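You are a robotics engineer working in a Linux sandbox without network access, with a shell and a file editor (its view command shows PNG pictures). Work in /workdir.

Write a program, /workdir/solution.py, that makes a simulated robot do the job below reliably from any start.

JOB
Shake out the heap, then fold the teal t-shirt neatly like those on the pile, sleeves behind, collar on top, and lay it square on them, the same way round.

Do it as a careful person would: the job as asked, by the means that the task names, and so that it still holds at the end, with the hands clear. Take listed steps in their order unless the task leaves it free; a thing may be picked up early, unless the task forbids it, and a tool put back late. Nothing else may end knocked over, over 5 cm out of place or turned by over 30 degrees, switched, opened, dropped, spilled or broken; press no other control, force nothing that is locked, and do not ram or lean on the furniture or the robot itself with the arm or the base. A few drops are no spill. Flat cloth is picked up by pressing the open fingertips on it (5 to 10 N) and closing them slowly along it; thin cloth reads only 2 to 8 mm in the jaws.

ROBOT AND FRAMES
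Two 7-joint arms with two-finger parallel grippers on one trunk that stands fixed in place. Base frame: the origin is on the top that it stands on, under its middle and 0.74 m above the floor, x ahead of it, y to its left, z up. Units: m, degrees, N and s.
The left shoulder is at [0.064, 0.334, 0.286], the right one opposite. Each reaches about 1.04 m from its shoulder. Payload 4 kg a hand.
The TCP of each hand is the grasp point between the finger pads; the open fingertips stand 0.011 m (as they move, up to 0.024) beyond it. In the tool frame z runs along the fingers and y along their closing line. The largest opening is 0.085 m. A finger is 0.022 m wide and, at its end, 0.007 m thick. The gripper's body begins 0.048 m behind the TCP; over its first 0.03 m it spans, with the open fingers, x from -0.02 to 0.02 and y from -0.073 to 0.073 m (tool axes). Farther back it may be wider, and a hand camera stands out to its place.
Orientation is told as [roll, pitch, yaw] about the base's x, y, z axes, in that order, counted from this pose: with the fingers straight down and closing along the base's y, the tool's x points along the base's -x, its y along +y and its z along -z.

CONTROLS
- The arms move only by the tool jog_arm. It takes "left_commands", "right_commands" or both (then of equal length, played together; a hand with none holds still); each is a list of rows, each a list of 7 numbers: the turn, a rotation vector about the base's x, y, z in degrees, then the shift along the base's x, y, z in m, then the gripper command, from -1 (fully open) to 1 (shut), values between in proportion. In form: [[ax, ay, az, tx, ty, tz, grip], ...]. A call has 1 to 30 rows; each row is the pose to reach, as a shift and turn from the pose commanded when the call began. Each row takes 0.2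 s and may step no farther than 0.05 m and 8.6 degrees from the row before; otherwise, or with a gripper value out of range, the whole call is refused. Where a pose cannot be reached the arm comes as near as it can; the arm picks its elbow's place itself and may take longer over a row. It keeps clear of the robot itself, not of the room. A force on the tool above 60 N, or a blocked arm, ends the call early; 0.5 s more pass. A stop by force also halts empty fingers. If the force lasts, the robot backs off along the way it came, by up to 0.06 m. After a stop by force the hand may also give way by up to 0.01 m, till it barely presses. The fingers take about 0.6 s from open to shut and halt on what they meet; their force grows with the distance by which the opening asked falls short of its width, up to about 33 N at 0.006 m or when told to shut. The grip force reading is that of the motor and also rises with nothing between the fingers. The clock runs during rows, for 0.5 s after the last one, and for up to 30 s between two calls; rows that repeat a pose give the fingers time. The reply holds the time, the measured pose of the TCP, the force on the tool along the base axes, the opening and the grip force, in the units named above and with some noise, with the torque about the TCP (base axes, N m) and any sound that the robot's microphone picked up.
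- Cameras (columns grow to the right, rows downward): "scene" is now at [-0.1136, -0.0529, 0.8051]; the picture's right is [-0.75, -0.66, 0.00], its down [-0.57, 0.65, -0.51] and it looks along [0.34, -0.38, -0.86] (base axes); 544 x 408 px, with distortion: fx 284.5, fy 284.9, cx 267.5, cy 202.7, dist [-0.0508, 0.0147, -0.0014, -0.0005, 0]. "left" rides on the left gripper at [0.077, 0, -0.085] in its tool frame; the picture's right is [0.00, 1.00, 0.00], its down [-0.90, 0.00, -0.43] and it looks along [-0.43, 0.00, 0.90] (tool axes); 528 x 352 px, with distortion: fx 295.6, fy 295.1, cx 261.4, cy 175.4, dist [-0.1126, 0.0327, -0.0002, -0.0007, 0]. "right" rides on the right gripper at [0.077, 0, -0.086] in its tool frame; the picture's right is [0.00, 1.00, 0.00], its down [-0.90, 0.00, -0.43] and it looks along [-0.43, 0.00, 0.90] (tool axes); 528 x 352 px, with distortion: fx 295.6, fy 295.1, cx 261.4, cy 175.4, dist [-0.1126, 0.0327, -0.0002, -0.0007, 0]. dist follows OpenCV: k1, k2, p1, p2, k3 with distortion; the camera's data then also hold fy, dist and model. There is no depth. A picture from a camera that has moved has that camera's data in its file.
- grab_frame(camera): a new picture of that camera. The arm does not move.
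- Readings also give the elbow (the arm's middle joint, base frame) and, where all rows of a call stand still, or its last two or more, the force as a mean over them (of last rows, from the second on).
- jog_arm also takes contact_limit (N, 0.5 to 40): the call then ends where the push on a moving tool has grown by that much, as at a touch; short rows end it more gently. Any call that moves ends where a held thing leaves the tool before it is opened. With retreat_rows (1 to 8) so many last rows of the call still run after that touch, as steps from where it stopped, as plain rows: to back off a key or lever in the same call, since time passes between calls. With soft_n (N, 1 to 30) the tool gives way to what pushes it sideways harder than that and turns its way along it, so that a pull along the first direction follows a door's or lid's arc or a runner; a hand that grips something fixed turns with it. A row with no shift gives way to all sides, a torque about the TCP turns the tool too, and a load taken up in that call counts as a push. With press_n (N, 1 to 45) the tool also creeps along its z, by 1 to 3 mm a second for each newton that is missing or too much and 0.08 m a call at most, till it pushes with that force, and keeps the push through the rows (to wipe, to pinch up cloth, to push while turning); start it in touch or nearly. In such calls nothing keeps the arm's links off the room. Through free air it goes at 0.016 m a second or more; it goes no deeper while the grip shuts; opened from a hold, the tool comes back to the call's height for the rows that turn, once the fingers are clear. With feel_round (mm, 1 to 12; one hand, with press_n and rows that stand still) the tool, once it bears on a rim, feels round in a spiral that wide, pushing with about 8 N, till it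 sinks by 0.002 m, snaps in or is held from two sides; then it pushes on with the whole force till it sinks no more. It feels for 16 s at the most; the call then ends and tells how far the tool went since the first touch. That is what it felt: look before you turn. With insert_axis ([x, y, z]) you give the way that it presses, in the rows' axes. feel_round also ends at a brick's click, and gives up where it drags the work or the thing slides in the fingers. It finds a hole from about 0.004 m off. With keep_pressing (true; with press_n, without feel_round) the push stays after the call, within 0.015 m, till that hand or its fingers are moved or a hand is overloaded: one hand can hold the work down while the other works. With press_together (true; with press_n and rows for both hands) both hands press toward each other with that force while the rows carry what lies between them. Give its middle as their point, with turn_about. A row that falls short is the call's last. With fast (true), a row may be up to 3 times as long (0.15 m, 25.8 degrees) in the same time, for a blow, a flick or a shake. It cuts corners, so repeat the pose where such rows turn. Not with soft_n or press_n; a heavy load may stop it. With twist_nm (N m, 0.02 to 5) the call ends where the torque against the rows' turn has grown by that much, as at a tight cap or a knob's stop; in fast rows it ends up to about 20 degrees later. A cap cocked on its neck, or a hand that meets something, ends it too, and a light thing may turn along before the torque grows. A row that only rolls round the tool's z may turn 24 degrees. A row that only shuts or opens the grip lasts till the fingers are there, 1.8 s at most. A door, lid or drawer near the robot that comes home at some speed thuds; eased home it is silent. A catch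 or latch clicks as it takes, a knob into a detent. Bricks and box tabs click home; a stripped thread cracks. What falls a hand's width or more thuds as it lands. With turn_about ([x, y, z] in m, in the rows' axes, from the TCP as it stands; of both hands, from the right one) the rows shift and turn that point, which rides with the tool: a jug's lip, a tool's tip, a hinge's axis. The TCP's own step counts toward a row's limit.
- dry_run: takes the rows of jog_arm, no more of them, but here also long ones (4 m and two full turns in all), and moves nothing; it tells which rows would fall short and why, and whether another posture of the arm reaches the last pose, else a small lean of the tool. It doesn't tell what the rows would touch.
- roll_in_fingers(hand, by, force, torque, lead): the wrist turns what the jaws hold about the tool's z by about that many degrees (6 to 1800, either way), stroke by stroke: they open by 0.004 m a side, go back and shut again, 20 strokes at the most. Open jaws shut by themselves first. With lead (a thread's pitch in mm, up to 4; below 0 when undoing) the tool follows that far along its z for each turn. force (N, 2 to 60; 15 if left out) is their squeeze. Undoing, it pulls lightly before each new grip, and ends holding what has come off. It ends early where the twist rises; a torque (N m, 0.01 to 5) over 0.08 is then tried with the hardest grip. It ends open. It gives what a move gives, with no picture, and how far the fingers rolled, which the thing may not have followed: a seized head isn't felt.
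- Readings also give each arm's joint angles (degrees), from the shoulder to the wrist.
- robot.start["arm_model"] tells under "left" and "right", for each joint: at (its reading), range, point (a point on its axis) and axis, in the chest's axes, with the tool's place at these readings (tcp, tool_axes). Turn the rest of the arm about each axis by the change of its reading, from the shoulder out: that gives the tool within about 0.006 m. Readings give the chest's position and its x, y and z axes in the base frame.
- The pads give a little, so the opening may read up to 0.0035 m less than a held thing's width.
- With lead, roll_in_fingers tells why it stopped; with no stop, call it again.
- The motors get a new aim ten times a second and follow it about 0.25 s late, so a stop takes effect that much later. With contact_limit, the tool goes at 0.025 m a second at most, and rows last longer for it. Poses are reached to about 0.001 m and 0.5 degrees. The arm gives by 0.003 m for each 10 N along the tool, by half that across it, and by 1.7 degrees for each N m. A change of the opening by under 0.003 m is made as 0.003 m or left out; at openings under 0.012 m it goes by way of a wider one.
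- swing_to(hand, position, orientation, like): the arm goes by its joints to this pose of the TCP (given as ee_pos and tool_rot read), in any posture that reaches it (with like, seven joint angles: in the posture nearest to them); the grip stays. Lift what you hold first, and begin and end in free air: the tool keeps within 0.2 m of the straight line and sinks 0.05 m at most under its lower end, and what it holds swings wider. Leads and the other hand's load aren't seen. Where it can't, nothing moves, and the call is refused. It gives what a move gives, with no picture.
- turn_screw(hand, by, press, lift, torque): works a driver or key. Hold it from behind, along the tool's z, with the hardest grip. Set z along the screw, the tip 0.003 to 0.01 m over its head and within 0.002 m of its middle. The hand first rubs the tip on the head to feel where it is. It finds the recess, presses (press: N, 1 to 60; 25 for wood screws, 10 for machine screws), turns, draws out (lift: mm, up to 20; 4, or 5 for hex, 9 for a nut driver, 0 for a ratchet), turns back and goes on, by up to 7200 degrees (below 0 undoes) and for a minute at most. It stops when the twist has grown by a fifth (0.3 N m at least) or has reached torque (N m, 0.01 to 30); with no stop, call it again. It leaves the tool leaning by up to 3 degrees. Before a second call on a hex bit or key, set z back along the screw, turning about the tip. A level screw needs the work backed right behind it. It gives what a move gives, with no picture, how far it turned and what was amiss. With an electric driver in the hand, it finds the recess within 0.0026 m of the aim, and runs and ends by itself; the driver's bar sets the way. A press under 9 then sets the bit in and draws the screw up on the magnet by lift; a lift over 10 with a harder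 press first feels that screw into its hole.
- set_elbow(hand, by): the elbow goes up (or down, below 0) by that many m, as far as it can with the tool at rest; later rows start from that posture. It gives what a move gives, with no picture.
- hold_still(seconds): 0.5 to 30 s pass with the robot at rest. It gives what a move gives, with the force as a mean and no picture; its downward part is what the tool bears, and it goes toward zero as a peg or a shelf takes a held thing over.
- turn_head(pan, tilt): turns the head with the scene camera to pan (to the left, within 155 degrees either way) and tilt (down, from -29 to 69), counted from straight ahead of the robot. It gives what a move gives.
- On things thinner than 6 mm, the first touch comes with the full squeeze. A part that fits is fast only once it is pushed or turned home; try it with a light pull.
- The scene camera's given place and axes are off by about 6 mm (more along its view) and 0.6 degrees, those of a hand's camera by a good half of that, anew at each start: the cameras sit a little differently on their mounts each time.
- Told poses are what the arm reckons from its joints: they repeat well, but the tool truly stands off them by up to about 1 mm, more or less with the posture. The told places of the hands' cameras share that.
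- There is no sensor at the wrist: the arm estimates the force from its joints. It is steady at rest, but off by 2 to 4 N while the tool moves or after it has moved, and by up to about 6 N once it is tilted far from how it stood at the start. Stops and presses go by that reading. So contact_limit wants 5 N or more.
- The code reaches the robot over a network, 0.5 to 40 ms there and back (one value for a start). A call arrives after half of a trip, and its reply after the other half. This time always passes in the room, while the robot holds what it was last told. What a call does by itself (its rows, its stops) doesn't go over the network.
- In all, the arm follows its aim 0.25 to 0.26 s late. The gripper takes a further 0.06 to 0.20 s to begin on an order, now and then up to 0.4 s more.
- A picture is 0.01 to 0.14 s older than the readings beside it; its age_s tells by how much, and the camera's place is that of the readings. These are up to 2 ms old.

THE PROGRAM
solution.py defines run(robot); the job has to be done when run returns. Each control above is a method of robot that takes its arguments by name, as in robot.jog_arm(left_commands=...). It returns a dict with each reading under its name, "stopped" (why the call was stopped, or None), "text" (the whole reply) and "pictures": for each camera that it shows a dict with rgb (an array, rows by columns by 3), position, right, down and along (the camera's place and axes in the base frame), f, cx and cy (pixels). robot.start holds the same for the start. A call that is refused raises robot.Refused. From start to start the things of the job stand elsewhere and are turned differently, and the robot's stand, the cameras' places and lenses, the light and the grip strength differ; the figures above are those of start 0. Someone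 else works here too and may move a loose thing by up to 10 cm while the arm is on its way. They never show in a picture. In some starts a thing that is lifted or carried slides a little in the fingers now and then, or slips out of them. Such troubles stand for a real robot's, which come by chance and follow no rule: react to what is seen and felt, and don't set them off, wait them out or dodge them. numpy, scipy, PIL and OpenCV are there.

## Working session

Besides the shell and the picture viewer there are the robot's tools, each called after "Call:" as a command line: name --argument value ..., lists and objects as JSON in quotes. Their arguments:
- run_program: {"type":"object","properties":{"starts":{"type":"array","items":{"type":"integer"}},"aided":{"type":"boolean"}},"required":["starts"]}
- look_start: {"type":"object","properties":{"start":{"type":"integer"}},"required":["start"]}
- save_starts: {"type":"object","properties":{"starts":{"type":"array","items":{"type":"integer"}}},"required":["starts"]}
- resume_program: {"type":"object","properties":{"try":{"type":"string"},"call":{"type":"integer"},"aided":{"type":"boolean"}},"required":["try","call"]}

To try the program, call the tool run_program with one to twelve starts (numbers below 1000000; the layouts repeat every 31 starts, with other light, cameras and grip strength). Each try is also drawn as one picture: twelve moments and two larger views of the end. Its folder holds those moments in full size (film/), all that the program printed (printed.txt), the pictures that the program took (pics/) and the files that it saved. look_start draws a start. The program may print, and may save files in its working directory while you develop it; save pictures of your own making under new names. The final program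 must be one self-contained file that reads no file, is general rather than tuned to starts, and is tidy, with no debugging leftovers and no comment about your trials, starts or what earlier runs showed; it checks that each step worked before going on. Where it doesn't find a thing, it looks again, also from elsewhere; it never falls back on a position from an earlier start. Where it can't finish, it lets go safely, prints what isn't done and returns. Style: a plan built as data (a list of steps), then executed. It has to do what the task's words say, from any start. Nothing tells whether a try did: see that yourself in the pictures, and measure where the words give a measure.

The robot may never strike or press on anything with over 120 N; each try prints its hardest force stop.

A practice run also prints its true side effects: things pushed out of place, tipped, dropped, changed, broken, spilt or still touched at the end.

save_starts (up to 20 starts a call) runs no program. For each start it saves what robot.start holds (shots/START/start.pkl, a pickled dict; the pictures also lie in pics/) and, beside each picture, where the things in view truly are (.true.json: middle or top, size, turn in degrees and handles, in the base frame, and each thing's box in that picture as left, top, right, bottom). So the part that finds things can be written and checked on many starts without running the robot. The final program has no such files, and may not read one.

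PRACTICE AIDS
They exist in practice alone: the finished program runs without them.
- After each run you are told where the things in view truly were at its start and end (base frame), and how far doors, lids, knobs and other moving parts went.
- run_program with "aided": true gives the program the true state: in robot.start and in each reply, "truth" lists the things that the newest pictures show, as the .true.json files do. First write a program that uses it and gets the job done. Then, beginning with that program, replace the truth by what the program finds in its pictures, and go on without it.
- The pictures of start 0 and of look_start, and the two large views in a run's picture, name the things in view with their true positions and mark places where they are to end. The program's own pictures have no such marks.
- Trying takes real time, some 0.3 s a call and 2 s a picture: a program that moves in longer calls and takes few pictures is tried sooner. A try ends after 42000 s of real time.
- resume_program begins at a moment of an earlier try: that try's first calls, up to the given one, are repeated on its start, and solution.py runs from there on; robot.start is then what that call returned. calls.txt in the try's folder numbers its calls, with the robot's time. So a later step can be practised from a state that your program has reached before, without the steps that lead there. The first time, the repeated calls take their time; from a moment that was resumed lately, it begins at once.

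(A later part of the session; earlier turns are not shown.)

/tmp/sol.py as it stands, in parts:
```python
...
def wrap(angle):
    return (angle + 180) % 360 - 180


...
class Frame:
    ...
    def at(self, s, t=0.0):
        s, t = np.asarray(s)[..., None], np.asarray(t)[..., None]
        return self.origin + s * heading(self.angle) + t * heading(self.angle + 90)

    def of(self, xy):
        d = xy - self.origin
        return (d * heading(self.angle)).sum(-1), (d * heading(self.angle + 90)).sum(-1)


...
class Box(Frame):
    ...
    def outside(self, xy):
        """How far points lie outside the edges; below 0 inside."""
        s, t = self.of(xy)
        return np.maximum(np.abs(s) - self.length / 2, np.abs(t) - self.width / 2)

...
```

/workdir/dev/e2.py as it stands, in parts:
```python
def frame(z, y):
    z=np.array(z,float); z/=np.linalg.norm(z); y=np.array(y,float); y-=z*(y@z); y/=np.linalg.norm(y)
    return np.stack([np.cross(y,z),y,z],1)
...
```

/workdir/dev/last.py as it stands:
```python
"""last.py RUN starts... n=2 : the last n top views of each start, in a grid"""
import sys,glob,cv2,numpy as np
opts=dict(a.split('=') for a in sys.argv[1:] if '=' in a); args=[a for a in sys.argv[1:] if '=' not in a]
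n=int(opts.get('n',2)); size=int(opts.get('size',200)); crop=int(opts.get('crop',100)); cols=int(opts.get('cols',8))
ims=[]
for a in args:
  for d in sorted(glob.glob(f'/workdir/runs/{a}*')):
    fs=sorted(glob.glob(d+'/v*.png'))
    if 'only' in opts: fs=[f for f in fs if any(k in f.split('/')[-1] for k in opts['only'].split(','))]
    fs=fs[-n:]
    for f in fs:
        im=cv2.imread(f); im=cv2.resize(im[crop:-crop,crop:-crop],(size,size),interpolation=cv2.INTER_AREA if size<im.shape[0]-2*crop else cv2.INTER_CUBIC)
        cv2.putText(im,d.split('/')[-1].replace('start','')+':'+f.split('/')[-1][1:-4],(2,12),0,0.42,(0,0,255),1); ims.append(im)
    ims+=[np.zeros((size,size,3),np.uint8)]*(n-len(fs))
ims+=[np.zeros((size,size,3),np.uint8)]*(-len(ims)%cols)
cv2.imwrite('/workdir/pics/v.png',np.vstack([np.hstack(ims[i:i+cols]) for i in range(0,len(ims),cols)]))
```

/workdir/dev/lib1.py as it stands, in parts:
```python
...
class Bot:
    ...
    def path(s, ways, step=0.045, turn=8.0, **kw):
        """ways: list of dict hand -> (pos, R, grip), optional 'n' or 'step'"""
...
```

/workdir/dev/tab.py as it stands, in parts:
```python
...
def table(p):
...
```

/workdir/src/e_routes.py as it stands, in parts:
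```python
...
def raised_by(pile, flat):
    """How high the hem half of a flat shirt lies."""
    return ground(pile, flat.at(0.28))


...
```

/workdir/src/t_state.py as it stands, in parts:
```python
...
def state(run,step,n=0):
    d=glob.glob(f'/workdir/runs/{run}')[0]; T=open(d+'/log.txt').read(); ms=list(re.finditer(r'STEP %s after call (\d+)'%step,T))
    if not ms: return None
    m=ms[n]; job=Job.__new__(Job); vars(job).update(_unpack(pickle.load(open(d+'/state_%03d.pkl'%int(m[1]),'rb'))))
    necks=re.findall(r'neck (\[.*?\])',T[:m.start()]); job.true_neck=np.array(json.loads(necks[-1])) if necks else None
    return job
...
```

Call:
run_program --starts '[437,468,450,481,455,460,452,454,443,442,444,456]'

```text
start 437: the program ran to its end; ended at 442 s after 164 calls; force stops 0; side effects: none; picture: runs/031_start437/film.png
truly, at the start (base frame, m): teal t-shirt middle [0.18, 0.149, 0.031], its own corners (two of the hem, then the upper outer ends) [[0.12, 0.198, 0.001], [0.178, 0.155, 0.002], [0.147, 0.041, 0.001], [0.194, 0.241, 0.001]], the middle of its top edge [0.225, 0.073, 0.005], 20% lying open; folded teal t-shirt middle [0.32, -0.06, 0.031], turned -126.0 degrees; folded teal t-shirt middle [0.32, -0.063, 0.01], turned -129.0 degrees
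truly, at the end (base frame, m): teal t-shirt middle [0.306, -0.05, 0.056], its own corners (two of the hem, then the upper outer ends) [[0.402, -0.107, 0.057], [0.363, -0.112, 0.054], [0.305, -0.096, 0.05], [0.335, -0.059, 0.054]], the middle of its top edge [0.395, -0.098, 0.059], 26% lying open

start 468: the program ran to its end; ended at 1001 s after 388 calls; force stops 0; side effects: none; picture: runs/031_start468/film.png
truly, at the start (base frame, m): teal t-shirt middle [0.18, 0.149, 0.031], its own corners (two of the hem, then the upper outer ends) [[0.12, 0.198, 0.001], [0.178, 0.155, 0.002], [0.147, 0.041, 0.001], [0.194, 0.241, 0.001]], the middle of its top edge [0.225, 0.073, 0.005], 20% lying open; folded teal t-shirt middle [0.32, -0.06, 0.031], turned -126.0 degrees; folded teal t-shirt middle [0.32, -0.063, 0.01], turned -129.0 degrees
truly, at the end (base frame, m): teal t-shirt middle [0.257, -0.096, 0.035], its own corners (two of the hem, then the upper outer ends) [[0.457, -0.193, 0.003], [0.41, -0.22, 0.03], [0.169, -0.011, 0.015], [0.173, -0.103, 0.027]], the middle of its top edge [0.116, 0.014, 0.002], 41% lying open; folded teal t-shirt middle [0.313, -0.08, 0.031], turned -130.0 degrees; folded teal t-shirt middle [0.307, -0.085, 0.01], turned -130.0 degrees

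start 450: the program ran to its end; ended at 455 s after 178 calls; force stops 0; side effects: none; picture: runs/031_start450/film.png
truly, at the start (base frame, m): teal t-shirt middle [0.142, 0.108, 0.031], its own corners (two of the hem, then the upper outer ends) [[0.086, 0.162, 0.001], [0.141, 0.114, 0.002], [0.099, 0.003, 0.001], [0.164, 0.198, 0.001]], the middle of its top edge [0.179, 0.028, 0.005], 20% lying open; folded teal t-shirt middle [0.372, -0.097, 0.031], turned -142.0 degrees; folded teal t-shirt middle [0.36, -0.106, 0.01], turned -145.0 degrees
truly, at the end (base frame, m): teal t-shirt middle [0.369, -0.098, 0.055], its own corners (two of the hem, then the upper outer ends) [[0.399, -0.129, 0.049], [0.391, -0.158, 0.046], [0.416, -0.135, 0.05], [0.472, -0.108, 0.043]], the middle of its top edge [0.448, -0.2, 0.032], 29% lying open

start 481: the program ran to its end; ended at 666 s after 255 calls; force stops 0; side effects: none; picture: runs/031_start481/film.png
truly, at the start (base frame, m): teal t-shirt middle [0.142, 0.108, 0.031], its own corners (two of the hem, then the upper outer ends) [[0.086, 0.162, 0.001], [0.141, 0.114, 0.002], [0.099, 0.003, 0.001], [0.164, 0.198, 0.001]], the middle of its top edge [0.179, 0.028, 0.005], 20% lying open; folded teal t-shirt middle [0.372, -0.097, 0.031], turned -142.0 degrees; folded teal t-shirt middle [0.36, -0.106, 0.01], turned -145.0 degrees
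truly, at the end (base frame, m): teal t-shirt middle [0.371, -0.086, 0.055], its own corners (two of the hem, then the upper outer ends) [[0.423, -0.125, 0.056], [0.398, -0.164, 0.046], [0.405, -0.101, 0.059], [0.475, -0.054, 0.031]], the middle of its top edge [0.431, -0.185, 0.043], 29% lying open

start 455: the program ran to its end; ended at 371 s after 139 calls; force stops 0; side effects: none; picture: runs/031_start455/film.png
truly, at the start (base frame, m): teal t-shirt middle [0.167, 0.1, 0.031], its own corners (two of the hem, then the upper outer ends) [[0.094, 0.129, 0.001], [0.163, 0.105, 0.002], [0.168, -0.013, 0.001], [0.152, 0.192, 0.001]], the middle of its top edge [0.232, 0.041, 0.005], 21% lying open; folded teal t-shirt middle [0.397, -0.119, 0.031], turned -124.0 degrees; folded teal t-shirt middle [0.397, -0.122, 0.01], turned -127.0 degrees
truly, at the end (base frame, m): teal t-shirt middle [0.39, -0.118, 0.059], its own corners (two of the hem, then the upper outer ends) [[0.466, -0.151, 0.046], [0.44, -0.167, 0.053], [0.4, -0.142, 0.05], [0.414, -0.144, 0.076]], the middle of its top edge [0.495, -0.169, 0.043], 25% lying open

start 460: the program ran to its end; ended at 335 s after 136 calls; force stops 0; side effects: none; picture: runs/031_start460/film.png
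truly, at the start (base frame, m): teal t-shirt middle [0.157, 0.122, 0.031], its own corners (two of the hem, then the upper outer ends) [[0.12, 0.19, 0.001], [0.157, 0.128, 0.002], [0.084, 0.035, 0.001], [0.205, 0.201, 0.001]], the middle of its top edge [0.168, 0.034, 0.005], 20% lying open; folded teal t-shirt middle [0.349, -0.104, 0.031], turned -127.0 degrees; folded teal t-shirt middle [0.348, -0.108, 0.01], turned -130.0 degrees
truly, at the end (base frame, m): teal t-shirt middle [0.333, -0.092, 0.054], its own corners (two of the hem, then the upper outer ends) [[0.415, -0.122, 0.054], [0.365, -0.171, 0.052], [0.382, -0.109, 0.047], [0.337, -0.105, 0.063]], the middle of its top edge [0.431, -0.148, 0.043], 30% lying open

start 452: the program ran to its end; ended at 377 s after 141 calls; force stops 0; side effects: none; picture: runs/031_start452/film.png
truly, at the start (base frame, m): teal t-shirt middle [0.152, 0.143, 0.031], its own corners (two of the hem, then the upper outer ends) [[0.082, 0.178, 0.001], [0.149, 0.148, 0.002], [0.141, 0.03, 0.001], [0.146, 0.235, 0.001]], the middle of its top edge [0.21, 0.077, 0.005], 21% lying open; folded teal t-shirt middle [0.385, -0.098, 0.031], turned -137.0 degrees; folded teal t-shirt middle [0.377, -0.104, 0.01], turned -139.0 degrees
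truly, at the end (base frame, m): teal t-shirt middle [0.384, -0.082, 0.056], its own corners (two of the hem, then the upper outer ends) [[0.442, -0.123, 0.05], [0.41, -0.17, 0.052], [0.372, -0.118, 0.05], [0.454, -0.033, 0.047]], the middle of its top edge [0.459, -0.171, 0.043], 27% lying open

start 454: the program ran to its end; ended at 371 s after 137 calls; force stops 0; side effects: none; picture: runs/031_start454/film.png
truly, at the start (base frame, m): teal t-shirt middle [0.489, 0.089, 0.031], its own corners (two of the hem, then the upper outer ends) [[0.467, 0.164, 0.001], [0.491, 0.095, 0.002], [0.4, 0.019, 0.001], [0.553, 0.157, 0.001]], the middle of its top edge [0.482, 0.001, 0.005], 20% lying open; folded teal t-shirt middle [0.424, -0.227, 0.031], turned -171.0 degrees; folded teal t-shirt middle [0.422, -0.229, 0.01], turned -173.0 degrees
truly, at the end (base frame, m): teal t-shirt middle [0.417, -0.225, 0.056], its own corners (two of the hem, then the upper outer ends) [[0.447, -0.319, 0.051], [0.423, -0.296, 0.051], [0.383, -0.251, 0.051], [0.377, -0.261, 0.068]], the middle of its top edge [0.439, -0.336, 0.043], 25% lying open; folded teal t-shirt middle [0.424, -0.227, 0.031], turned -171.0 degrees; folded teal t-shirt middle [0.422, -0.229, 0.01], turned -173.0 degrees

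start 443: the program ran to its end; ended at 385 s after 140 calls; force stops 0; side effects: none; picture: runs/031_start443/film.png
truly, at the start (base frame, m): teal t-shirt middle [0.508, 0.061, 0.031], its own corners (two of the hem, then the upper outer ends) [[0.5, 0.138, 0.001], [0.511, 0.066, 0.002], [0.407, 0.009, 0.001], [0.583, 0.115, 0.001]], the middle of its top edge [0.485, -0.024, 0.005], 21% lying open; folded teal t-shirt middle [0.451, -0.222, 0.031], turned -165.0 degrees; folded teal t-shirt middle [0.449, -0.224, 0.01], turned -168.0 degrees
truly, at the end (base frame, m): teal t-shirt middle [0.438, -0.213, 0.057], its own corners (two of the hem, then the upper outer ends) [[0.481, -0.268, 0.047], [0.387, -0.271, 0.045], [0.438, -0.259, 0.043], [0.41, -0.284, 0.059]], the middle of its top edge [0.48, -0.333, 0.044], 29% lying open; folded teal t-shirt middle [0.451, -0.222, 0.031], turned -165.0 degrees; folded teal t-shirt middle [0.449, -0.224, 0.01], turned -168.0 degrees

start 442: the program ran to its end; ended at 388 s after 138 calls; force stops 0; side effects: none; picture: runs/031_start442/film.png
truly, at the start (base frame, m): teal t-shirt middle [0.497, 0.089, 0.031], its own corners (two of the hem, then the upper outer ends) [[0.483, 0.165, 0.001], [0.499, 0.094, 0.002], [0.401, 0.028, 0.001], [0.567, 0.15, 0.001]], the middle of its top edge [0.481, 0.002, 0.005], 20% lying open; folded teal t-shirt middle [0.472, -0.235, 0.031], turned 179.0 degrees; folded teal t-shirt middle [0.462, -0.233, 0.01], turned 176.0 degrees
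truly, at the end (base frame, m): teal t-shirt middle [0.466, -0.215, 0.053], its own corners (two of the hem, then the upper outer ends) [[0.502, -0.284, 0.046], [0.417, -0.28, 0.047], [0.452, -0.28, 0.043], [0.438, -0.285, 0.053]], the middle of its top edge [0.469, -0.34, 0.043], 31% lying open; folded teal t-shirt middle [0.472, -0.235, 0.031], turned 179.0 degrees; folded teal t-shirt middle [0.462, -0.234, 0.01], turned 176.0 degrees

start 444: the program ran to its end; ended at 367 s after 136 calls; force stops 0; side effects: none; picture: runs/031_start444/film.png
truly, at the start (base frame, m): teal t-shirt middle [0.426, 0.065, 0.031], its own corners (two of the hem, then the upper outer ends) [[0.404, 0.14, 0.001], [0.428, 0.071, 0.002], [0.337, -0.005, 0.001], [0.49, 0.133, 0.001]], the middle of its top edge [0.419, -0.023, 0.005], 20% lying open; folded teal t-shirt middle [0.454, -0.237, 0.031], turned -179.0 degrees; folded teal t-shirt middle [0.446, -0.236, 0.01], turned 179.0 degrees
truly, at the end (base frame, m): teal t-shirt middle [0.456, -0.228, 0.056], its own corners (two of the hem, then the upper outer ends) [[0.484, -0.312, 0.062], [0.432, -0.315, 0.053], [0.42, -0.238, 0.051], [0.419, -0.265, 0.07]], the middle of its top edge [0.456, -0.335, 0.043], 26% lying open; folded teal t-shirt middle [0.454, -0.237, 0.031], turned -179.0 degrees; folded teal t-shirt middle [0.446, -0.236, 0.01], turned 179.0 degrees

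start 456: the program ran to its end; ended at 380 s after 133 calls; force stops 0; side effects: none; picture: runs/031_start456/film.png
truly, at the start (base frame, m): teal t-shirt middle [0.607, 0.056, 0.031], its own corners (two of the hem, then the upper outer ends) [[0.61, 0.134, 0.001], [0.61, 0.061, 0.002], [0.5, 0.018, 0.001], [0.688, 0.1, 0.001]], the middle of its top edge [0.572, -0.025, 0.005], 20% lying open; folded teal t-shirt middle [0.459, -0.221, 0.031], turned -172.0 degrees; folded teal t-shirt middle [0.456, -0.223, 0.01], turned -175.0 degrees
truly, at the end (base frame, m): teal t-shirt middle [0.459, -0.213, 0.055], its own corners (two of the hem, then the upper outer ends) [[0.49, -0.296, 0.052], [0.443, -0.288, 0.053], [0.494, -0.223, 0.05], [0.423, -0.266, 0.067]], the middle of its top edge [0.467, -0.329, 0.043], 26% lying open; folded teal t-shirt middle [0.459, -0.221, 0.031], turned -172.0 degrees; folded teal t-shirt middle [0.456, -0.223, 0.01], turned -175.0 degrees
```

```bash
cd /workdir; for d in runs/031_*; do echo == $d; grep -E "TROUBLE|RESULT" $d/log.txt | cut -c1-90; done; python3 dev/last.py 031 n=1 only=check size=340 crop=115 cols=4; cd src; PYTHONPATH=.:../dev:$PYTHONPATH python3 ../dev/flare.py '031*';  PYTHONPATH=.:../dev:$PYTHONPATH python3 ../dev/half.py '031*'
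```

```text
== runs/031_start437
 371.8  2720    RESULT (0.008, -0.012, 0.022, 4.0, 0.142)
 383.2  2729 TROUBLE its collar isn't in the middle -> top l w0.0853 g0 z0.270 F[1.0, -1.2
 427.3  3123    RESULT (0.01, -0.025, 0.018, 1.0, 0.242)
== runs/031_start442
 375.6  2578    RESULT (0.023, -0.008, -0.0, -2.0, 0.115)
== runs/031_start443
 372.6  2973    RESULT (0.015, 0.012, -0.0, 0.0, 0.125)
== runs/031_start444
 354.4  2488    RESULT (0.006, -0.004, -0.0, 0.0, 0.113)
== runs/031_start450
 320.8  2279 TROUBLE the left hand caught no cloth -> None l w0.0000 g27 z0.026 F[-1.2, 2.
 441.9  3300    RESULT (0.018, 0.018, 0.0, 1.0, 0.163)
== runs/031_start452
 363.2  2792    RESULT (0.006, 0.002, 0.008, -6.0, 0.167)
== runs/031_start454
 358.4  2448    RESULT (0.008, 0.006, -0.0, -2.0, 0.11)
== runs/031_start455
 356.5  2794    RESULT (-0.001, 0.001, 0.006, 1.0, 0.171)
== runs/031_start456
 367.9  2946    RESULT (0.001, 0.0, 0.002, -2.0, 0.125)
== runs/031_start460
 322.9  2489    RESULT (0.011, -0.014, 0.008, 1.0, 0.124)
== runs/031_start468
 378.2  2590    RESULT (0.023, -0.002, 0.014, 2.0, 0.13)
 389.7  2598 TROUBLE something sticks out -> top l w0.0853 g0 z0.270 F[0.9, -0.6, 2.1] r w
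 434.8  3020    RESULT (0.039, -0.024, 0.01, 0.0, 0.228)
 446.9  3028 TROUBLE something sticks out -> None l w0.0853 g0 z0.270 F[0.8, -1.3, 1.4] r 
 525.5  3345 TROUBLE the left hand caught no cloth -> None l w0.0000 g26 z0.064 F[2.0, -0.
 667.0  4047 TROUBLE the shirt doesn't lie flat -> shake l w0.0853 g0 z0.270 F[0.1, -1.3, 
 768.9  4633 TROUBLE the shirt doesn't lie flat -> shake l w0.0853 g0 z0.455 F[1.0, -2.0, 
 977.9  5378 TROUBLE the left hand caught no cloth -> None l w0.0000 g25 z0.063 F[1.2, 0.0
 988.3  5405 TROUBLE the left hand caught no cloth -> None l w0.0000 g22 z0.062 F[3.7, 0.2
 998.6  5430 TROUBLE the left hand caught no cloth -> None l w0.0000 g23 z0.063 F[2.6, -1.
== runs/031_start481
 207.5  1318 TROUBLE the shirt doesn't lie flat -> shake l w0.0853 g0 z0.270 F[1.0, -0.3, 
 319.7  2459 TROUBLE the shirt doesn't lie flat -> shake l w0.0853 g0 z0.453 F[1.1, -1.6, 
 415.8  3169 TROUBLE the shirt doesn't lie flat -> shake l w0.0853 g0 z0.453 F[0.1, -1.7, 
 654.3  4486    RESULT (0.014, 0.002, -0.01, -3.0, 0.125)
B 031_437 L 3   -74/74  nan/nan  nan/nan  nan/nan  nan/nan  -79/nan | sh -86/100 fold -82/88 end -114/103 print -12 22 4
F 031_442 L 8   -78/80   -80/79   -84/82   -84/82   -84/86   -84/88 | sh -114/104 fold -96/87 end -122/106 print -8 -0 -2 0.236 0.181
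F 031_443 L 9   -76/76   -75/77   -77/75   -75/75   -78/78   -80/78 | sh -106/88 fold -90/78 end -114/121 print 12 -0 0 0.233 0.168
F 031_444 L10   -78/82   -78/78   -80/78   -79/77   -79/79   -80/84 | sh -88/98 fold -80/88 end -110/104 print -4 -0 0 0.212 0.174
B 031_450 L16   -79/78   nan/98  nan/nan  nan/nan  nan/nan   -74/76 | sh -102/88 fold -85/78 end -112/128 print 18 0 1
B 031_452 L18   -75/73  nan/nan  nan/nan  nan/nan  nan/nan  nan/nan | sh -88/94 fold -80/98 end -114/113 print 2 8 -6
F 031_454 L20   -80/82   -79/76   -77/79   -80/78   -81/79   -81/83 | sh -100/86 fold -80/82 end -104/112 print 6 -0 -2 0.215 0.174
B 031_455 L21   -75/75  nan/nan  nan/nan  nan/nan  nan/nan  nan/nan | sh -86/86 fold -81/76 end -104/106 print 1 6 1
F 031_456 L22   -76/76   -75/76   -76/76   -78/79   -81/79   -80/80 | sh -88/92 fold -84/86 end -110/108 print 0 2 -2 0.224 0.17
B 031_460 L26   -90/90  nan/nan  nan/nan  nan/nan  nan/nan   -86/84 | sh -100/106 fold -100/94 end -122/102 print -14 8 1
B 031_468 L 3   -84/86  nan/nan  nan/nan  nan/nan  nan/nan  -75/nan | sh -116/104 fold -88/92 end -110/111 print -2 14 2
B 031_481 L16   -77/77  nan/103  nan/nan  nan/nan  nan/nan   -75/77 | sh -100/107 fold -86/92 end -114/113 print 2 -10 -3
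031_437 L 3 flat-pile  2.9 neck -233 -19 laid  149  -0| l s26 t 58 y-15 l30/35 w3.1 g27| r s27 t-59 y-15 l 6/11 w4.7 g28| top  10   8   5 (0.008, -0.012, 0.022, 4.0, 0.142)
031_450 L16 flat-pile -3.8 neck -226  25 laid  149  -0| r s30 t 65 y  0 l 6/11 w3.6 g36| l s27 t-64 y  0 l24/35 w3.6 g36| top  42   0   1 (0.018, 0.018, 0.0, 1.0, 0.163)
031_452 L18 flat-pile -0.9 neck -238   7 laid  150  -0| l s21 t 57 y  0 l24/35 w3.3 g44| r s26 t-61 y  0 l12/12 w3.7 g17| top  12  -6  -4 (0.006, 0.002, 0.008, -6.0, 0.167)
031_455 L21 flat-pile -0.0 neck -237   1 laid  147  -0| l s35 t 60 y -0 l24/35 w4.1 g32| r s30 t-61 y -0 l 6/11 w4.3 g32| top   8   0  -1 (-0.001, 0.001, 0.006, 1.0, 0.171)
031_460 L26 flat-pile -1.9 neck -226  12 laid  151   0| l s32 t 67 y  0 l18/35 w2.6 g44| r s31 t-67 y  0 l  6/6 w4.5 g44| top  17  -6   1 (0.011, -0.014, 0.008, 1.0, 0.124)
031_468 L 3 flat-pile  2.0 neck -234 -21 laid  150  -8| l s34 t 67 y-15 l30/35 w3.6 g32| r s31 t-67 y-15 l12/12 w3.9 g20| top  13   8   7 (0.023, -0.002, 0.014, 2.0, 0.13)
031_481 L16 flat-pile -7.8 neck -203  49 laid  150  -0| r s26 t 59 y  0 l 6/11 w2.0 g44| l s21 t-64 y  0 l18/35 w2.7 g44| top  26 -12  -1 (0.014, 0.002, -0.01, -3.0, 0.125)
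```

View /workdir/pics/v.png

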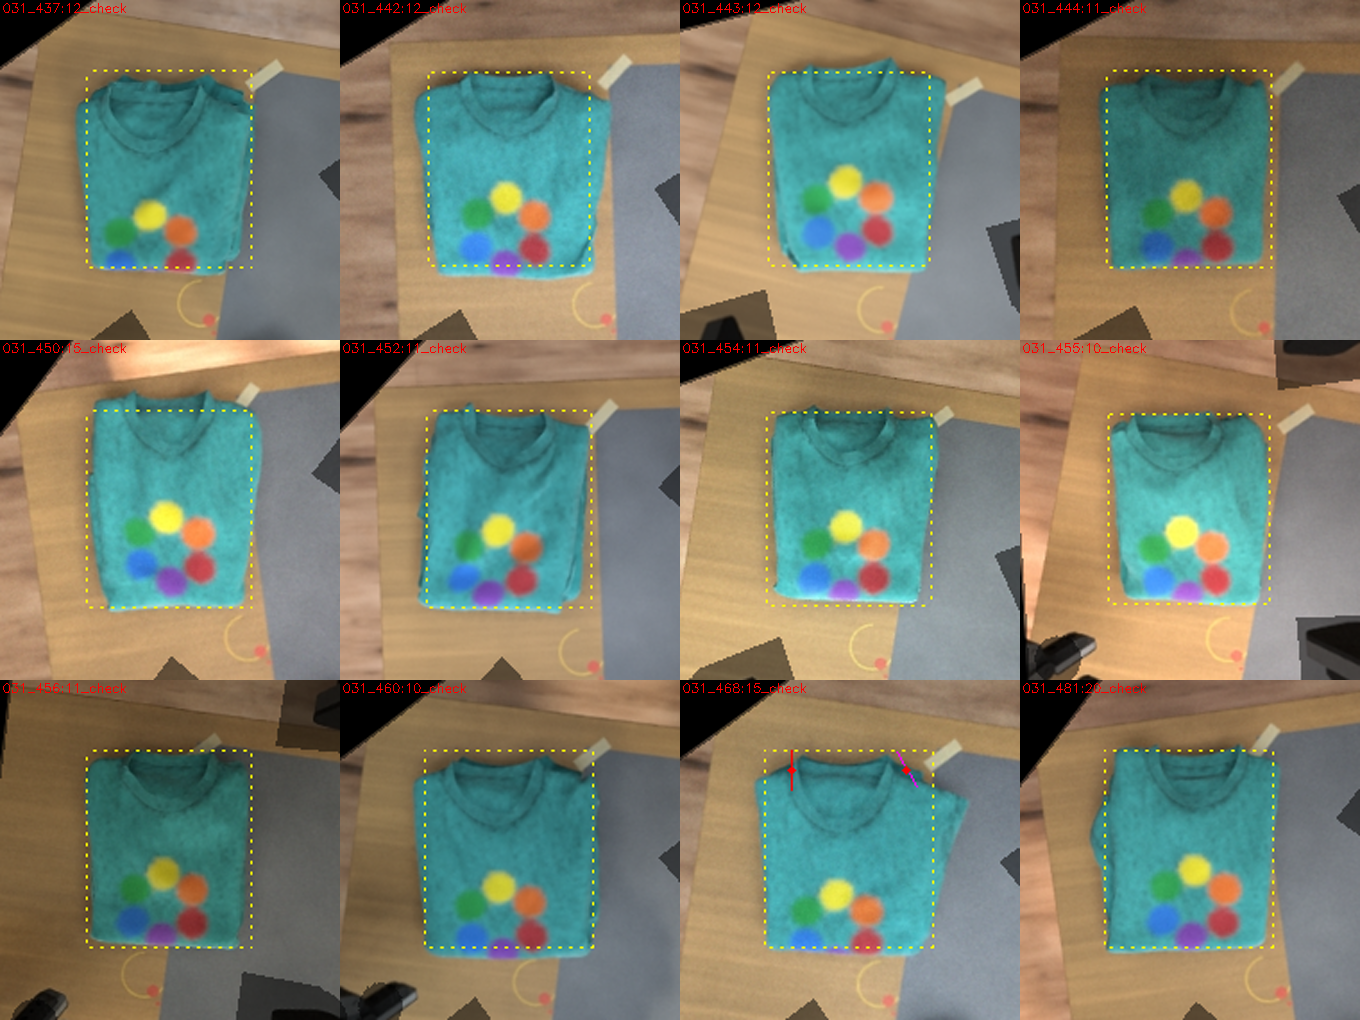

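```bash
cd /workdir; for d in runs/02[4-9]* runs/03*; do if grep -A8 "STEP check" $d/log.txt | grep -q -- "-> top"; then echo $d $(grep RESULT $d/log.txt | cut -c23-); fi; done; grep -E "STEP|TROUBLE|taut|outline|front|pinched" runs/031_start481/log.txt | sed -n 4,48p | cut -c1-170 | sed 's/F\[[^]]*\]//g'; python3 dev/last.py 031_start481 n=18 size=230 crop=55 cols=6
```

```text
runs/028_start344 (0.018, 0.032, 0.016, 5.0, 0.136) (0.014, 0.004, 0.014, 3.0, 0.116)
runs/028_start357 (0.026, -0.014, 0.071, 16.0, 0.326) (0.034, -0.026, 0.048, 10.0, 0.343)
runs/028_start360 (0.01, 0.008, -0.01, 1.0, 0.131) (0.013, 0.024, -0.008, -1.0, 0.153) (0.028, 0.014, 0.006, 4.0, 0.128)
runs/028_start369 (0.022, 0.034, -0.018, -6.0, 0.152) (0.024, 0.017, -0.018, -2.0, 0.109)
runs/029_start375 (0.028, 0.026, 0.004, 1.0, 0.129) (0.034, 0.002, -0.002, -3.0, 0.162)
runs/029_start388 (0.03, 0.034, 0.0, 0.0, 0.153) (0.046, 0.014, -0.002, -4.0, 0.146)
runs/030_start406 (0.022, -0.007, 0.027, 13.0, 0.133) (0.026, -0.036, 0.034, 13.0, 0.247) (0.016, -0.001, 0.006, 0.0, 0.124)
runs/030_start419 (0.021, 0.04, -0.024, -7.0, 0.129) (0.027, 0.02, -0.024, -8.0, 0.121)
runs/031_start437 (0.008, -0.012, 0.022, 4.0, 0.142) (0.01, -0.025, 0.018, 1.0, 0.242)
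runs/031_start468 (0.023, -0.002, 0.014, 2.0, 0.13) (0.039, -0.024, 0.01, 0.0, 0.228)
  91.3   132 STEP shake after call 33
 123.5   243    pinched l w0.0027 g37 z0.030  r w0.0037 g44 z0.028 
 133.2   550    taut 0.462 l w0.0024 g35 z0.353  r w0.0031 g44 z0.351 
 142.1   781 STEP spread after call 49
 150.5   787    front up True
 171.5   884    pinched l w0.0037 g44 z0.028  r w0.0027 g44 z0.026 
 178.0  1056    taut 0.292 l w0.0037 g44 z0.472  r w0.0027 g44 z0.472 
 187.5  1294 STEP measure after call 67
 207.5  1318 TROUBLE the shirt doesn't lie flat -> shake l w0.0853 g0 z0.270  r w0.0847 g0 z0.456 
 209.5  1320 STEP shake after call 75
 248.4  1800    pinched l w0.0041 g44 z0.030  r w0.0044 g11 z0.029 
 255.2  1960    taut 0.383 l w0.0037 g44 z0.433  r w0.0044 g11 z0.435 
 264.7  2116 STEP spread after call 94
 274.2  2123    front up True
 295.1  2200    pinched l w0.0037 g44 z0.029  r w0.0031 g44 z0.027 
 299.7  2284    taut 0.294 l w0.0037 g44 z0.472  r w0.0031 g43 z0.472 
 309.4  2451 STEP measure after call 111
 319.7  2459 TROUBLE the shirt doesn't lie flat -> shake l w0.0853 g0 z0.453  r w0.0303 g0 z0.174 
 321.6  2460 STEP shake after call 115
 348.1  2570    pinched l w0.0048 g40 z0.030  r w0.0041 g44 z0.027 
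 354.1  2714    taut 0.373 l w0.0048 g39 z0.432  r w0.0041 g44 z0.433 
 362.9  2894 STEP spread after call 133
 371.6  2901    front up True
 390.6  2954    pinched l w0.0044 g44 z0.028  r w0.0031 g43 z0.028 
 395.4  3023    taut 0.295 l w0.0041 g43 z0.472  r w0.0031 g44 z0.472 
 405.1  3148 STEP measure after call 150
 415.8  3169 TROUBLE the shirt doesn't lie flat -> shake l w0.0853 g0 z0.453  r w0.0299 g0 z0.174 
 417.9  3170 STEP shake after call 154
 451.2  3370    pinched l w0.0048 g36 z0.029  r w0.0037 g44 z0.029 
 457.7  3451    taut 0.396 l w0.0048 g35 z0.433  r w0.0037 g44 z0.434 
 466.5  3556 STEP spread after call 172
 475.1  3563    front up True
 497.1  3613    pinched l w0.0041 g44 z0.028  r w0.0031 g44 z0.027 
 501.9  3679    taut 0.298 l w0.0037 g44 z0.473  r w0.0031 g44 z0.473 
 511.6  3796 STEP measure after call 189
 522.6  3804    outline s -0.0 0.413 0.03:-103/113 0.06:-169/135 0.12:-225/152 0.18:-178/149 0.24:-127/149 0.30:-134/155 0.36:-144/160 0.40:-148/nan
 522.6  3804 STEP left side after call 192
 543.4  3858    pinched l w0.0044 g44 z0.029  r w0.0024 g44 z0.028 
 559.0  3936    outline s 0.004 0.414 0.03:-99/76 0.06:-169/79 0.12:-227/96 0.18:-179/nan 0.24:-129/nan 0.30:-135/nan 0.36:-145/86 0.40:-147/59
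 559.0  3936 STEP right side after call 206
 574.2  3984    pinched l w0.0024 g43 z0.027  r w0.0037 g10 z0.026 
 584.3  4038    outline s 0.016 0.413 0.03:-66/74 0.06:-68/82 0.12:nan/106 0.18:nan/96 0.24:nan/100 0.30:nan/nan 0.36:-74/86 0.40:-78/60
 584.3  4038 STEP trim after call 219
 584.3  4038    outline s 0.016 0.413 0.03:-66/74 0.06:-68/82 0.12:nan/106 0.18:nan/96 0.24:nan/100 0.30:nan/nan 0.36:-74/86 0.40:-78/60
 584.3  4038 STEP half after call 219grep: runs/026_start282/log.txt: No such file or directory
grep: runs/026_start291/log.txt: No such file or directory
```

View /workdir/pics/v.png

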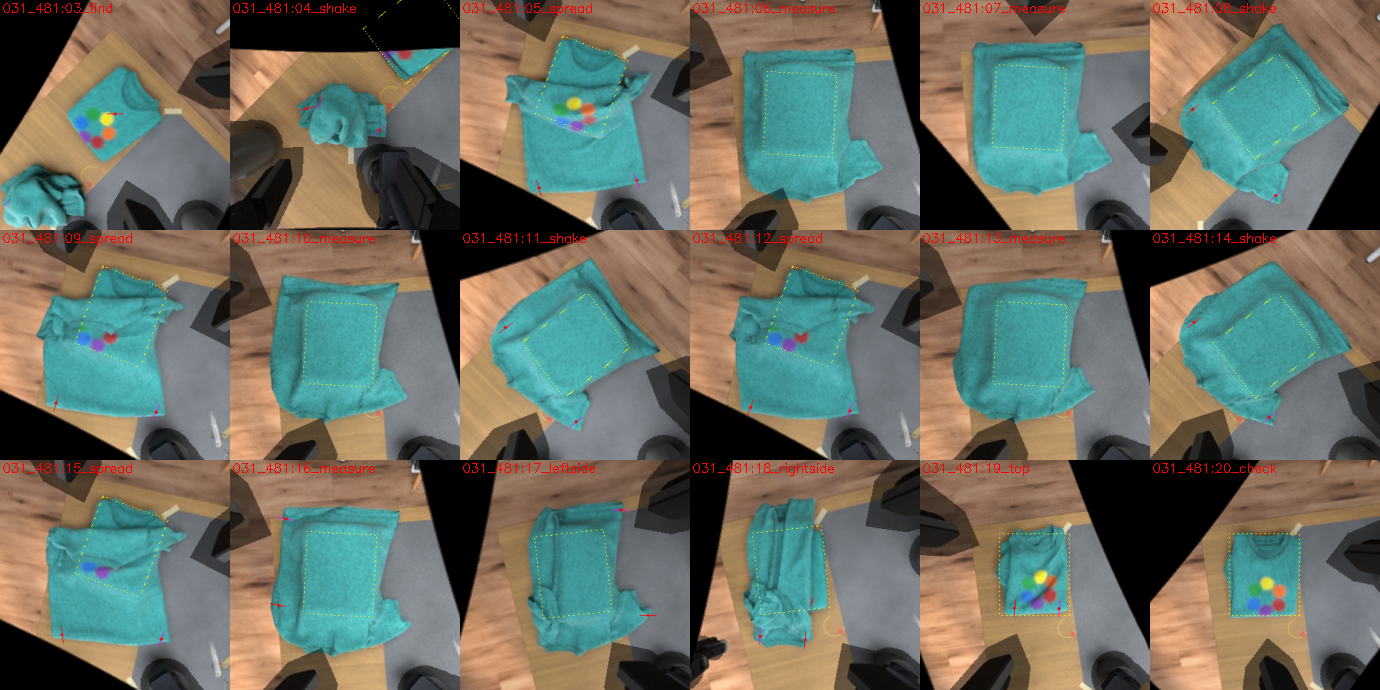

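```bash
cd /workdir
cd src; cat > /tmp/t1.py <<'E'
from t_state import *
for d in sorted(glob.glob('/workdir/runs/03[01]*')+glob.glob('/workdir/runs/029*'),key=lambda d:int(d.split('start')[1])%31):
    r=os.path.basename(d); j=state(r,'shake'); L=int(d.split('start')[1])%31
    lay=min(j.flat_lays.values(),key=lambda l:l.cost)
    if not raised_by(j.pile,lay.frame): continue
    p=j.pile; 
    print(r,'L%d'%L,'room at sleeve %.3f hem %.3f far %.3f'%(-j.table.outside(p.at(-0.13,0.1))+0.1,-j.table.outside(p.at(0.05,0.14))+0.14,-j.table.outside(p.at(0.15,0.0))+0.15),'mast',np.round(p.of(np.zeros(2)),3),'turn %.0f'%wrap(lay.frame.angle-p.angle),'neck t %.3f'%p.of(lay.frame.origin)[1],'cost %.1f'%lay.cost)
E
PYTHONPATH=.:../dev:$PYTHONPATH python3 /tmp/t1.py; grep -A14 "STEP fetch" ../runs/029_start372/log.txt ../runs/030_start431/log.txt | grep -E " pile |lays" | cut -c1-150;  grep -h " place " ../runs/029_start372/log.txt ../runs/030_start431/log.txt | sed 's/.*place/place/'
```

```text
030_start404 L1 room at sleeve 0.248 hem 0.259 far 0.179 mast [-0.319 -0.191] turn 0 neck t 0.000 cost 17.5
030_start405 L2 room at sleeve 0.207 hem 0.216 far 0.192 mast [-0.365 -0.181] turn 3 neck t -0.014 cost 21.2
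029_start374 L2 room at sleeve 0.204 hem 0.217 far 0.173 mast [-0.366 -0.182] turn 0 neck t 0.000 cost 21.9
031_start437 L3 room at sleeve 0.199 hem 0.171 far 0.175 mast [-0.292 -0.138] turn 0 neck t 0.000 cost 19.9
031_start468 L3 room at sleeve 0.218 hem 0.190 far 0.182 mast [-0.291 -0.139] turn -3 neck t 0.014 cost 18.4
030_start406 L3 room at sleeve 0.201 hem 0.173 far 0.189 mast [-0.289 -0.142] turn 0 neck t 0.000 cost 20.0
029_start375 L3 room at sleeve 0.218 hem 0.188 far 0.182 mast [-0.293 -0.138] turn 0 neck t 0.000 cost 19.3
030_start407 L4 room at sleeve 0.194 hem 0.171 far 0.186 mast [-0.392 -0.145] turn 0 neck t 0.000 cost 20.8
030_start409 L6 room at sleeve 0.199 hem 0.202 far 0.157 mast [-0.323 -0.235] turn 3 neck t -0.014 cost 17.8
030_start414 L11 room at sleeve 0.250 hem 0.253 far 0.180 mast [-0.327 -0.124] turn 0 neck t 0.000 cost 20.4
031_start450 L16 room at sleeve 0.153 hem 0.176 far 0.158 mast [-0.302 -0.235] turn 3 neck t -0.022 cost 26.2
030_start419 L16 room at sleeve 0.159 hem 0.180 far 0.168 mast [-0.302 -0.234] turn 3 neck t -0.021 cost 24.7
031_start481 L16 room at sleeve 0.167 hem 0.193 far 0.170 mast [-0.301 -0.236] turn 3 neck t -0.022 cost 22.2
029_start388 L16 room at sleeve 0.155 hem 0.179 far 0.161 mast [-0.302 -0.236] turn 3 neck t -0.022 cost 26.1
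031_start452 L18 room at sleeve 0.162 hem 0.170 far 0.152 mast [-0.329 -0.216] turn 3 neck t -0.022 cost 24.2
030_start421 L18 room at sleeve 0.158 hem 0.162 far 0.152 mast [-0.333 -0.211] turn 3 neck t -0.022 cost 25.6
031_start455 L21 room at sleeve 0.200 hem 0.165 far 0.180 mast [-0.391 -0.129] turn 0 neck t -0.000 cost 19.7
030_start424 L21 room at sleeve 0.196 hem 0.160 far 0.185 mast [-0.393 -0.124] turn 0 neck t 0.000 cost 19.4
031_start460 L26 room at sleeve 0.214 hem 0.189 far 0.179 mast [-0.338 -0.13 ] turn 0 neck t -0.000 cost 18.0
030_start429 L26 room at sleeve 0.216 hem 0.192 far 0.179 mast [-0.338 -0.128] turn 0 neck t 0.000 cost 18.2
../runs/029_start372/log.txt- 317.6  2474    pile [0.243, -0.562] -141.857 0.216 0.18 0.043
../runs/029_start372/log.txt- 332.1  2488    pile [0.402, -0.436] -142.309 0.215 0.181 0.043
../runs/030_start431/log.txt- 320.1  2285    pile [0.286, -0.556] -130.917 0.215 0.184 0.044
../runs/030_start431/log.txt- 334.2  2297    pile [0.349, -0.478] -130.01 0.215 0.186 0.044
place [0.402, -0.439]
place [0.354, -0.48]
```

```bash
cd /workdir; python3 -c "
import cv2,numpy as np
im=cv2.imread('runs/030_start419/film.png'); print(im.shape); h=im.shape[0]
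cv2.imwrite('pics/v.png',im[int(h*0.58):])"; cat start0/pics/*.true.json 2>/dev/null | head -50; ls shots/0/pics
```

```text
(1000, 1280, 3)
000_left.json
000_left.png
000_left.true.json
000_right.json
000_right.png
000_right.true.json
000_scene.json
000_scene.png
000_scene.true.json
```

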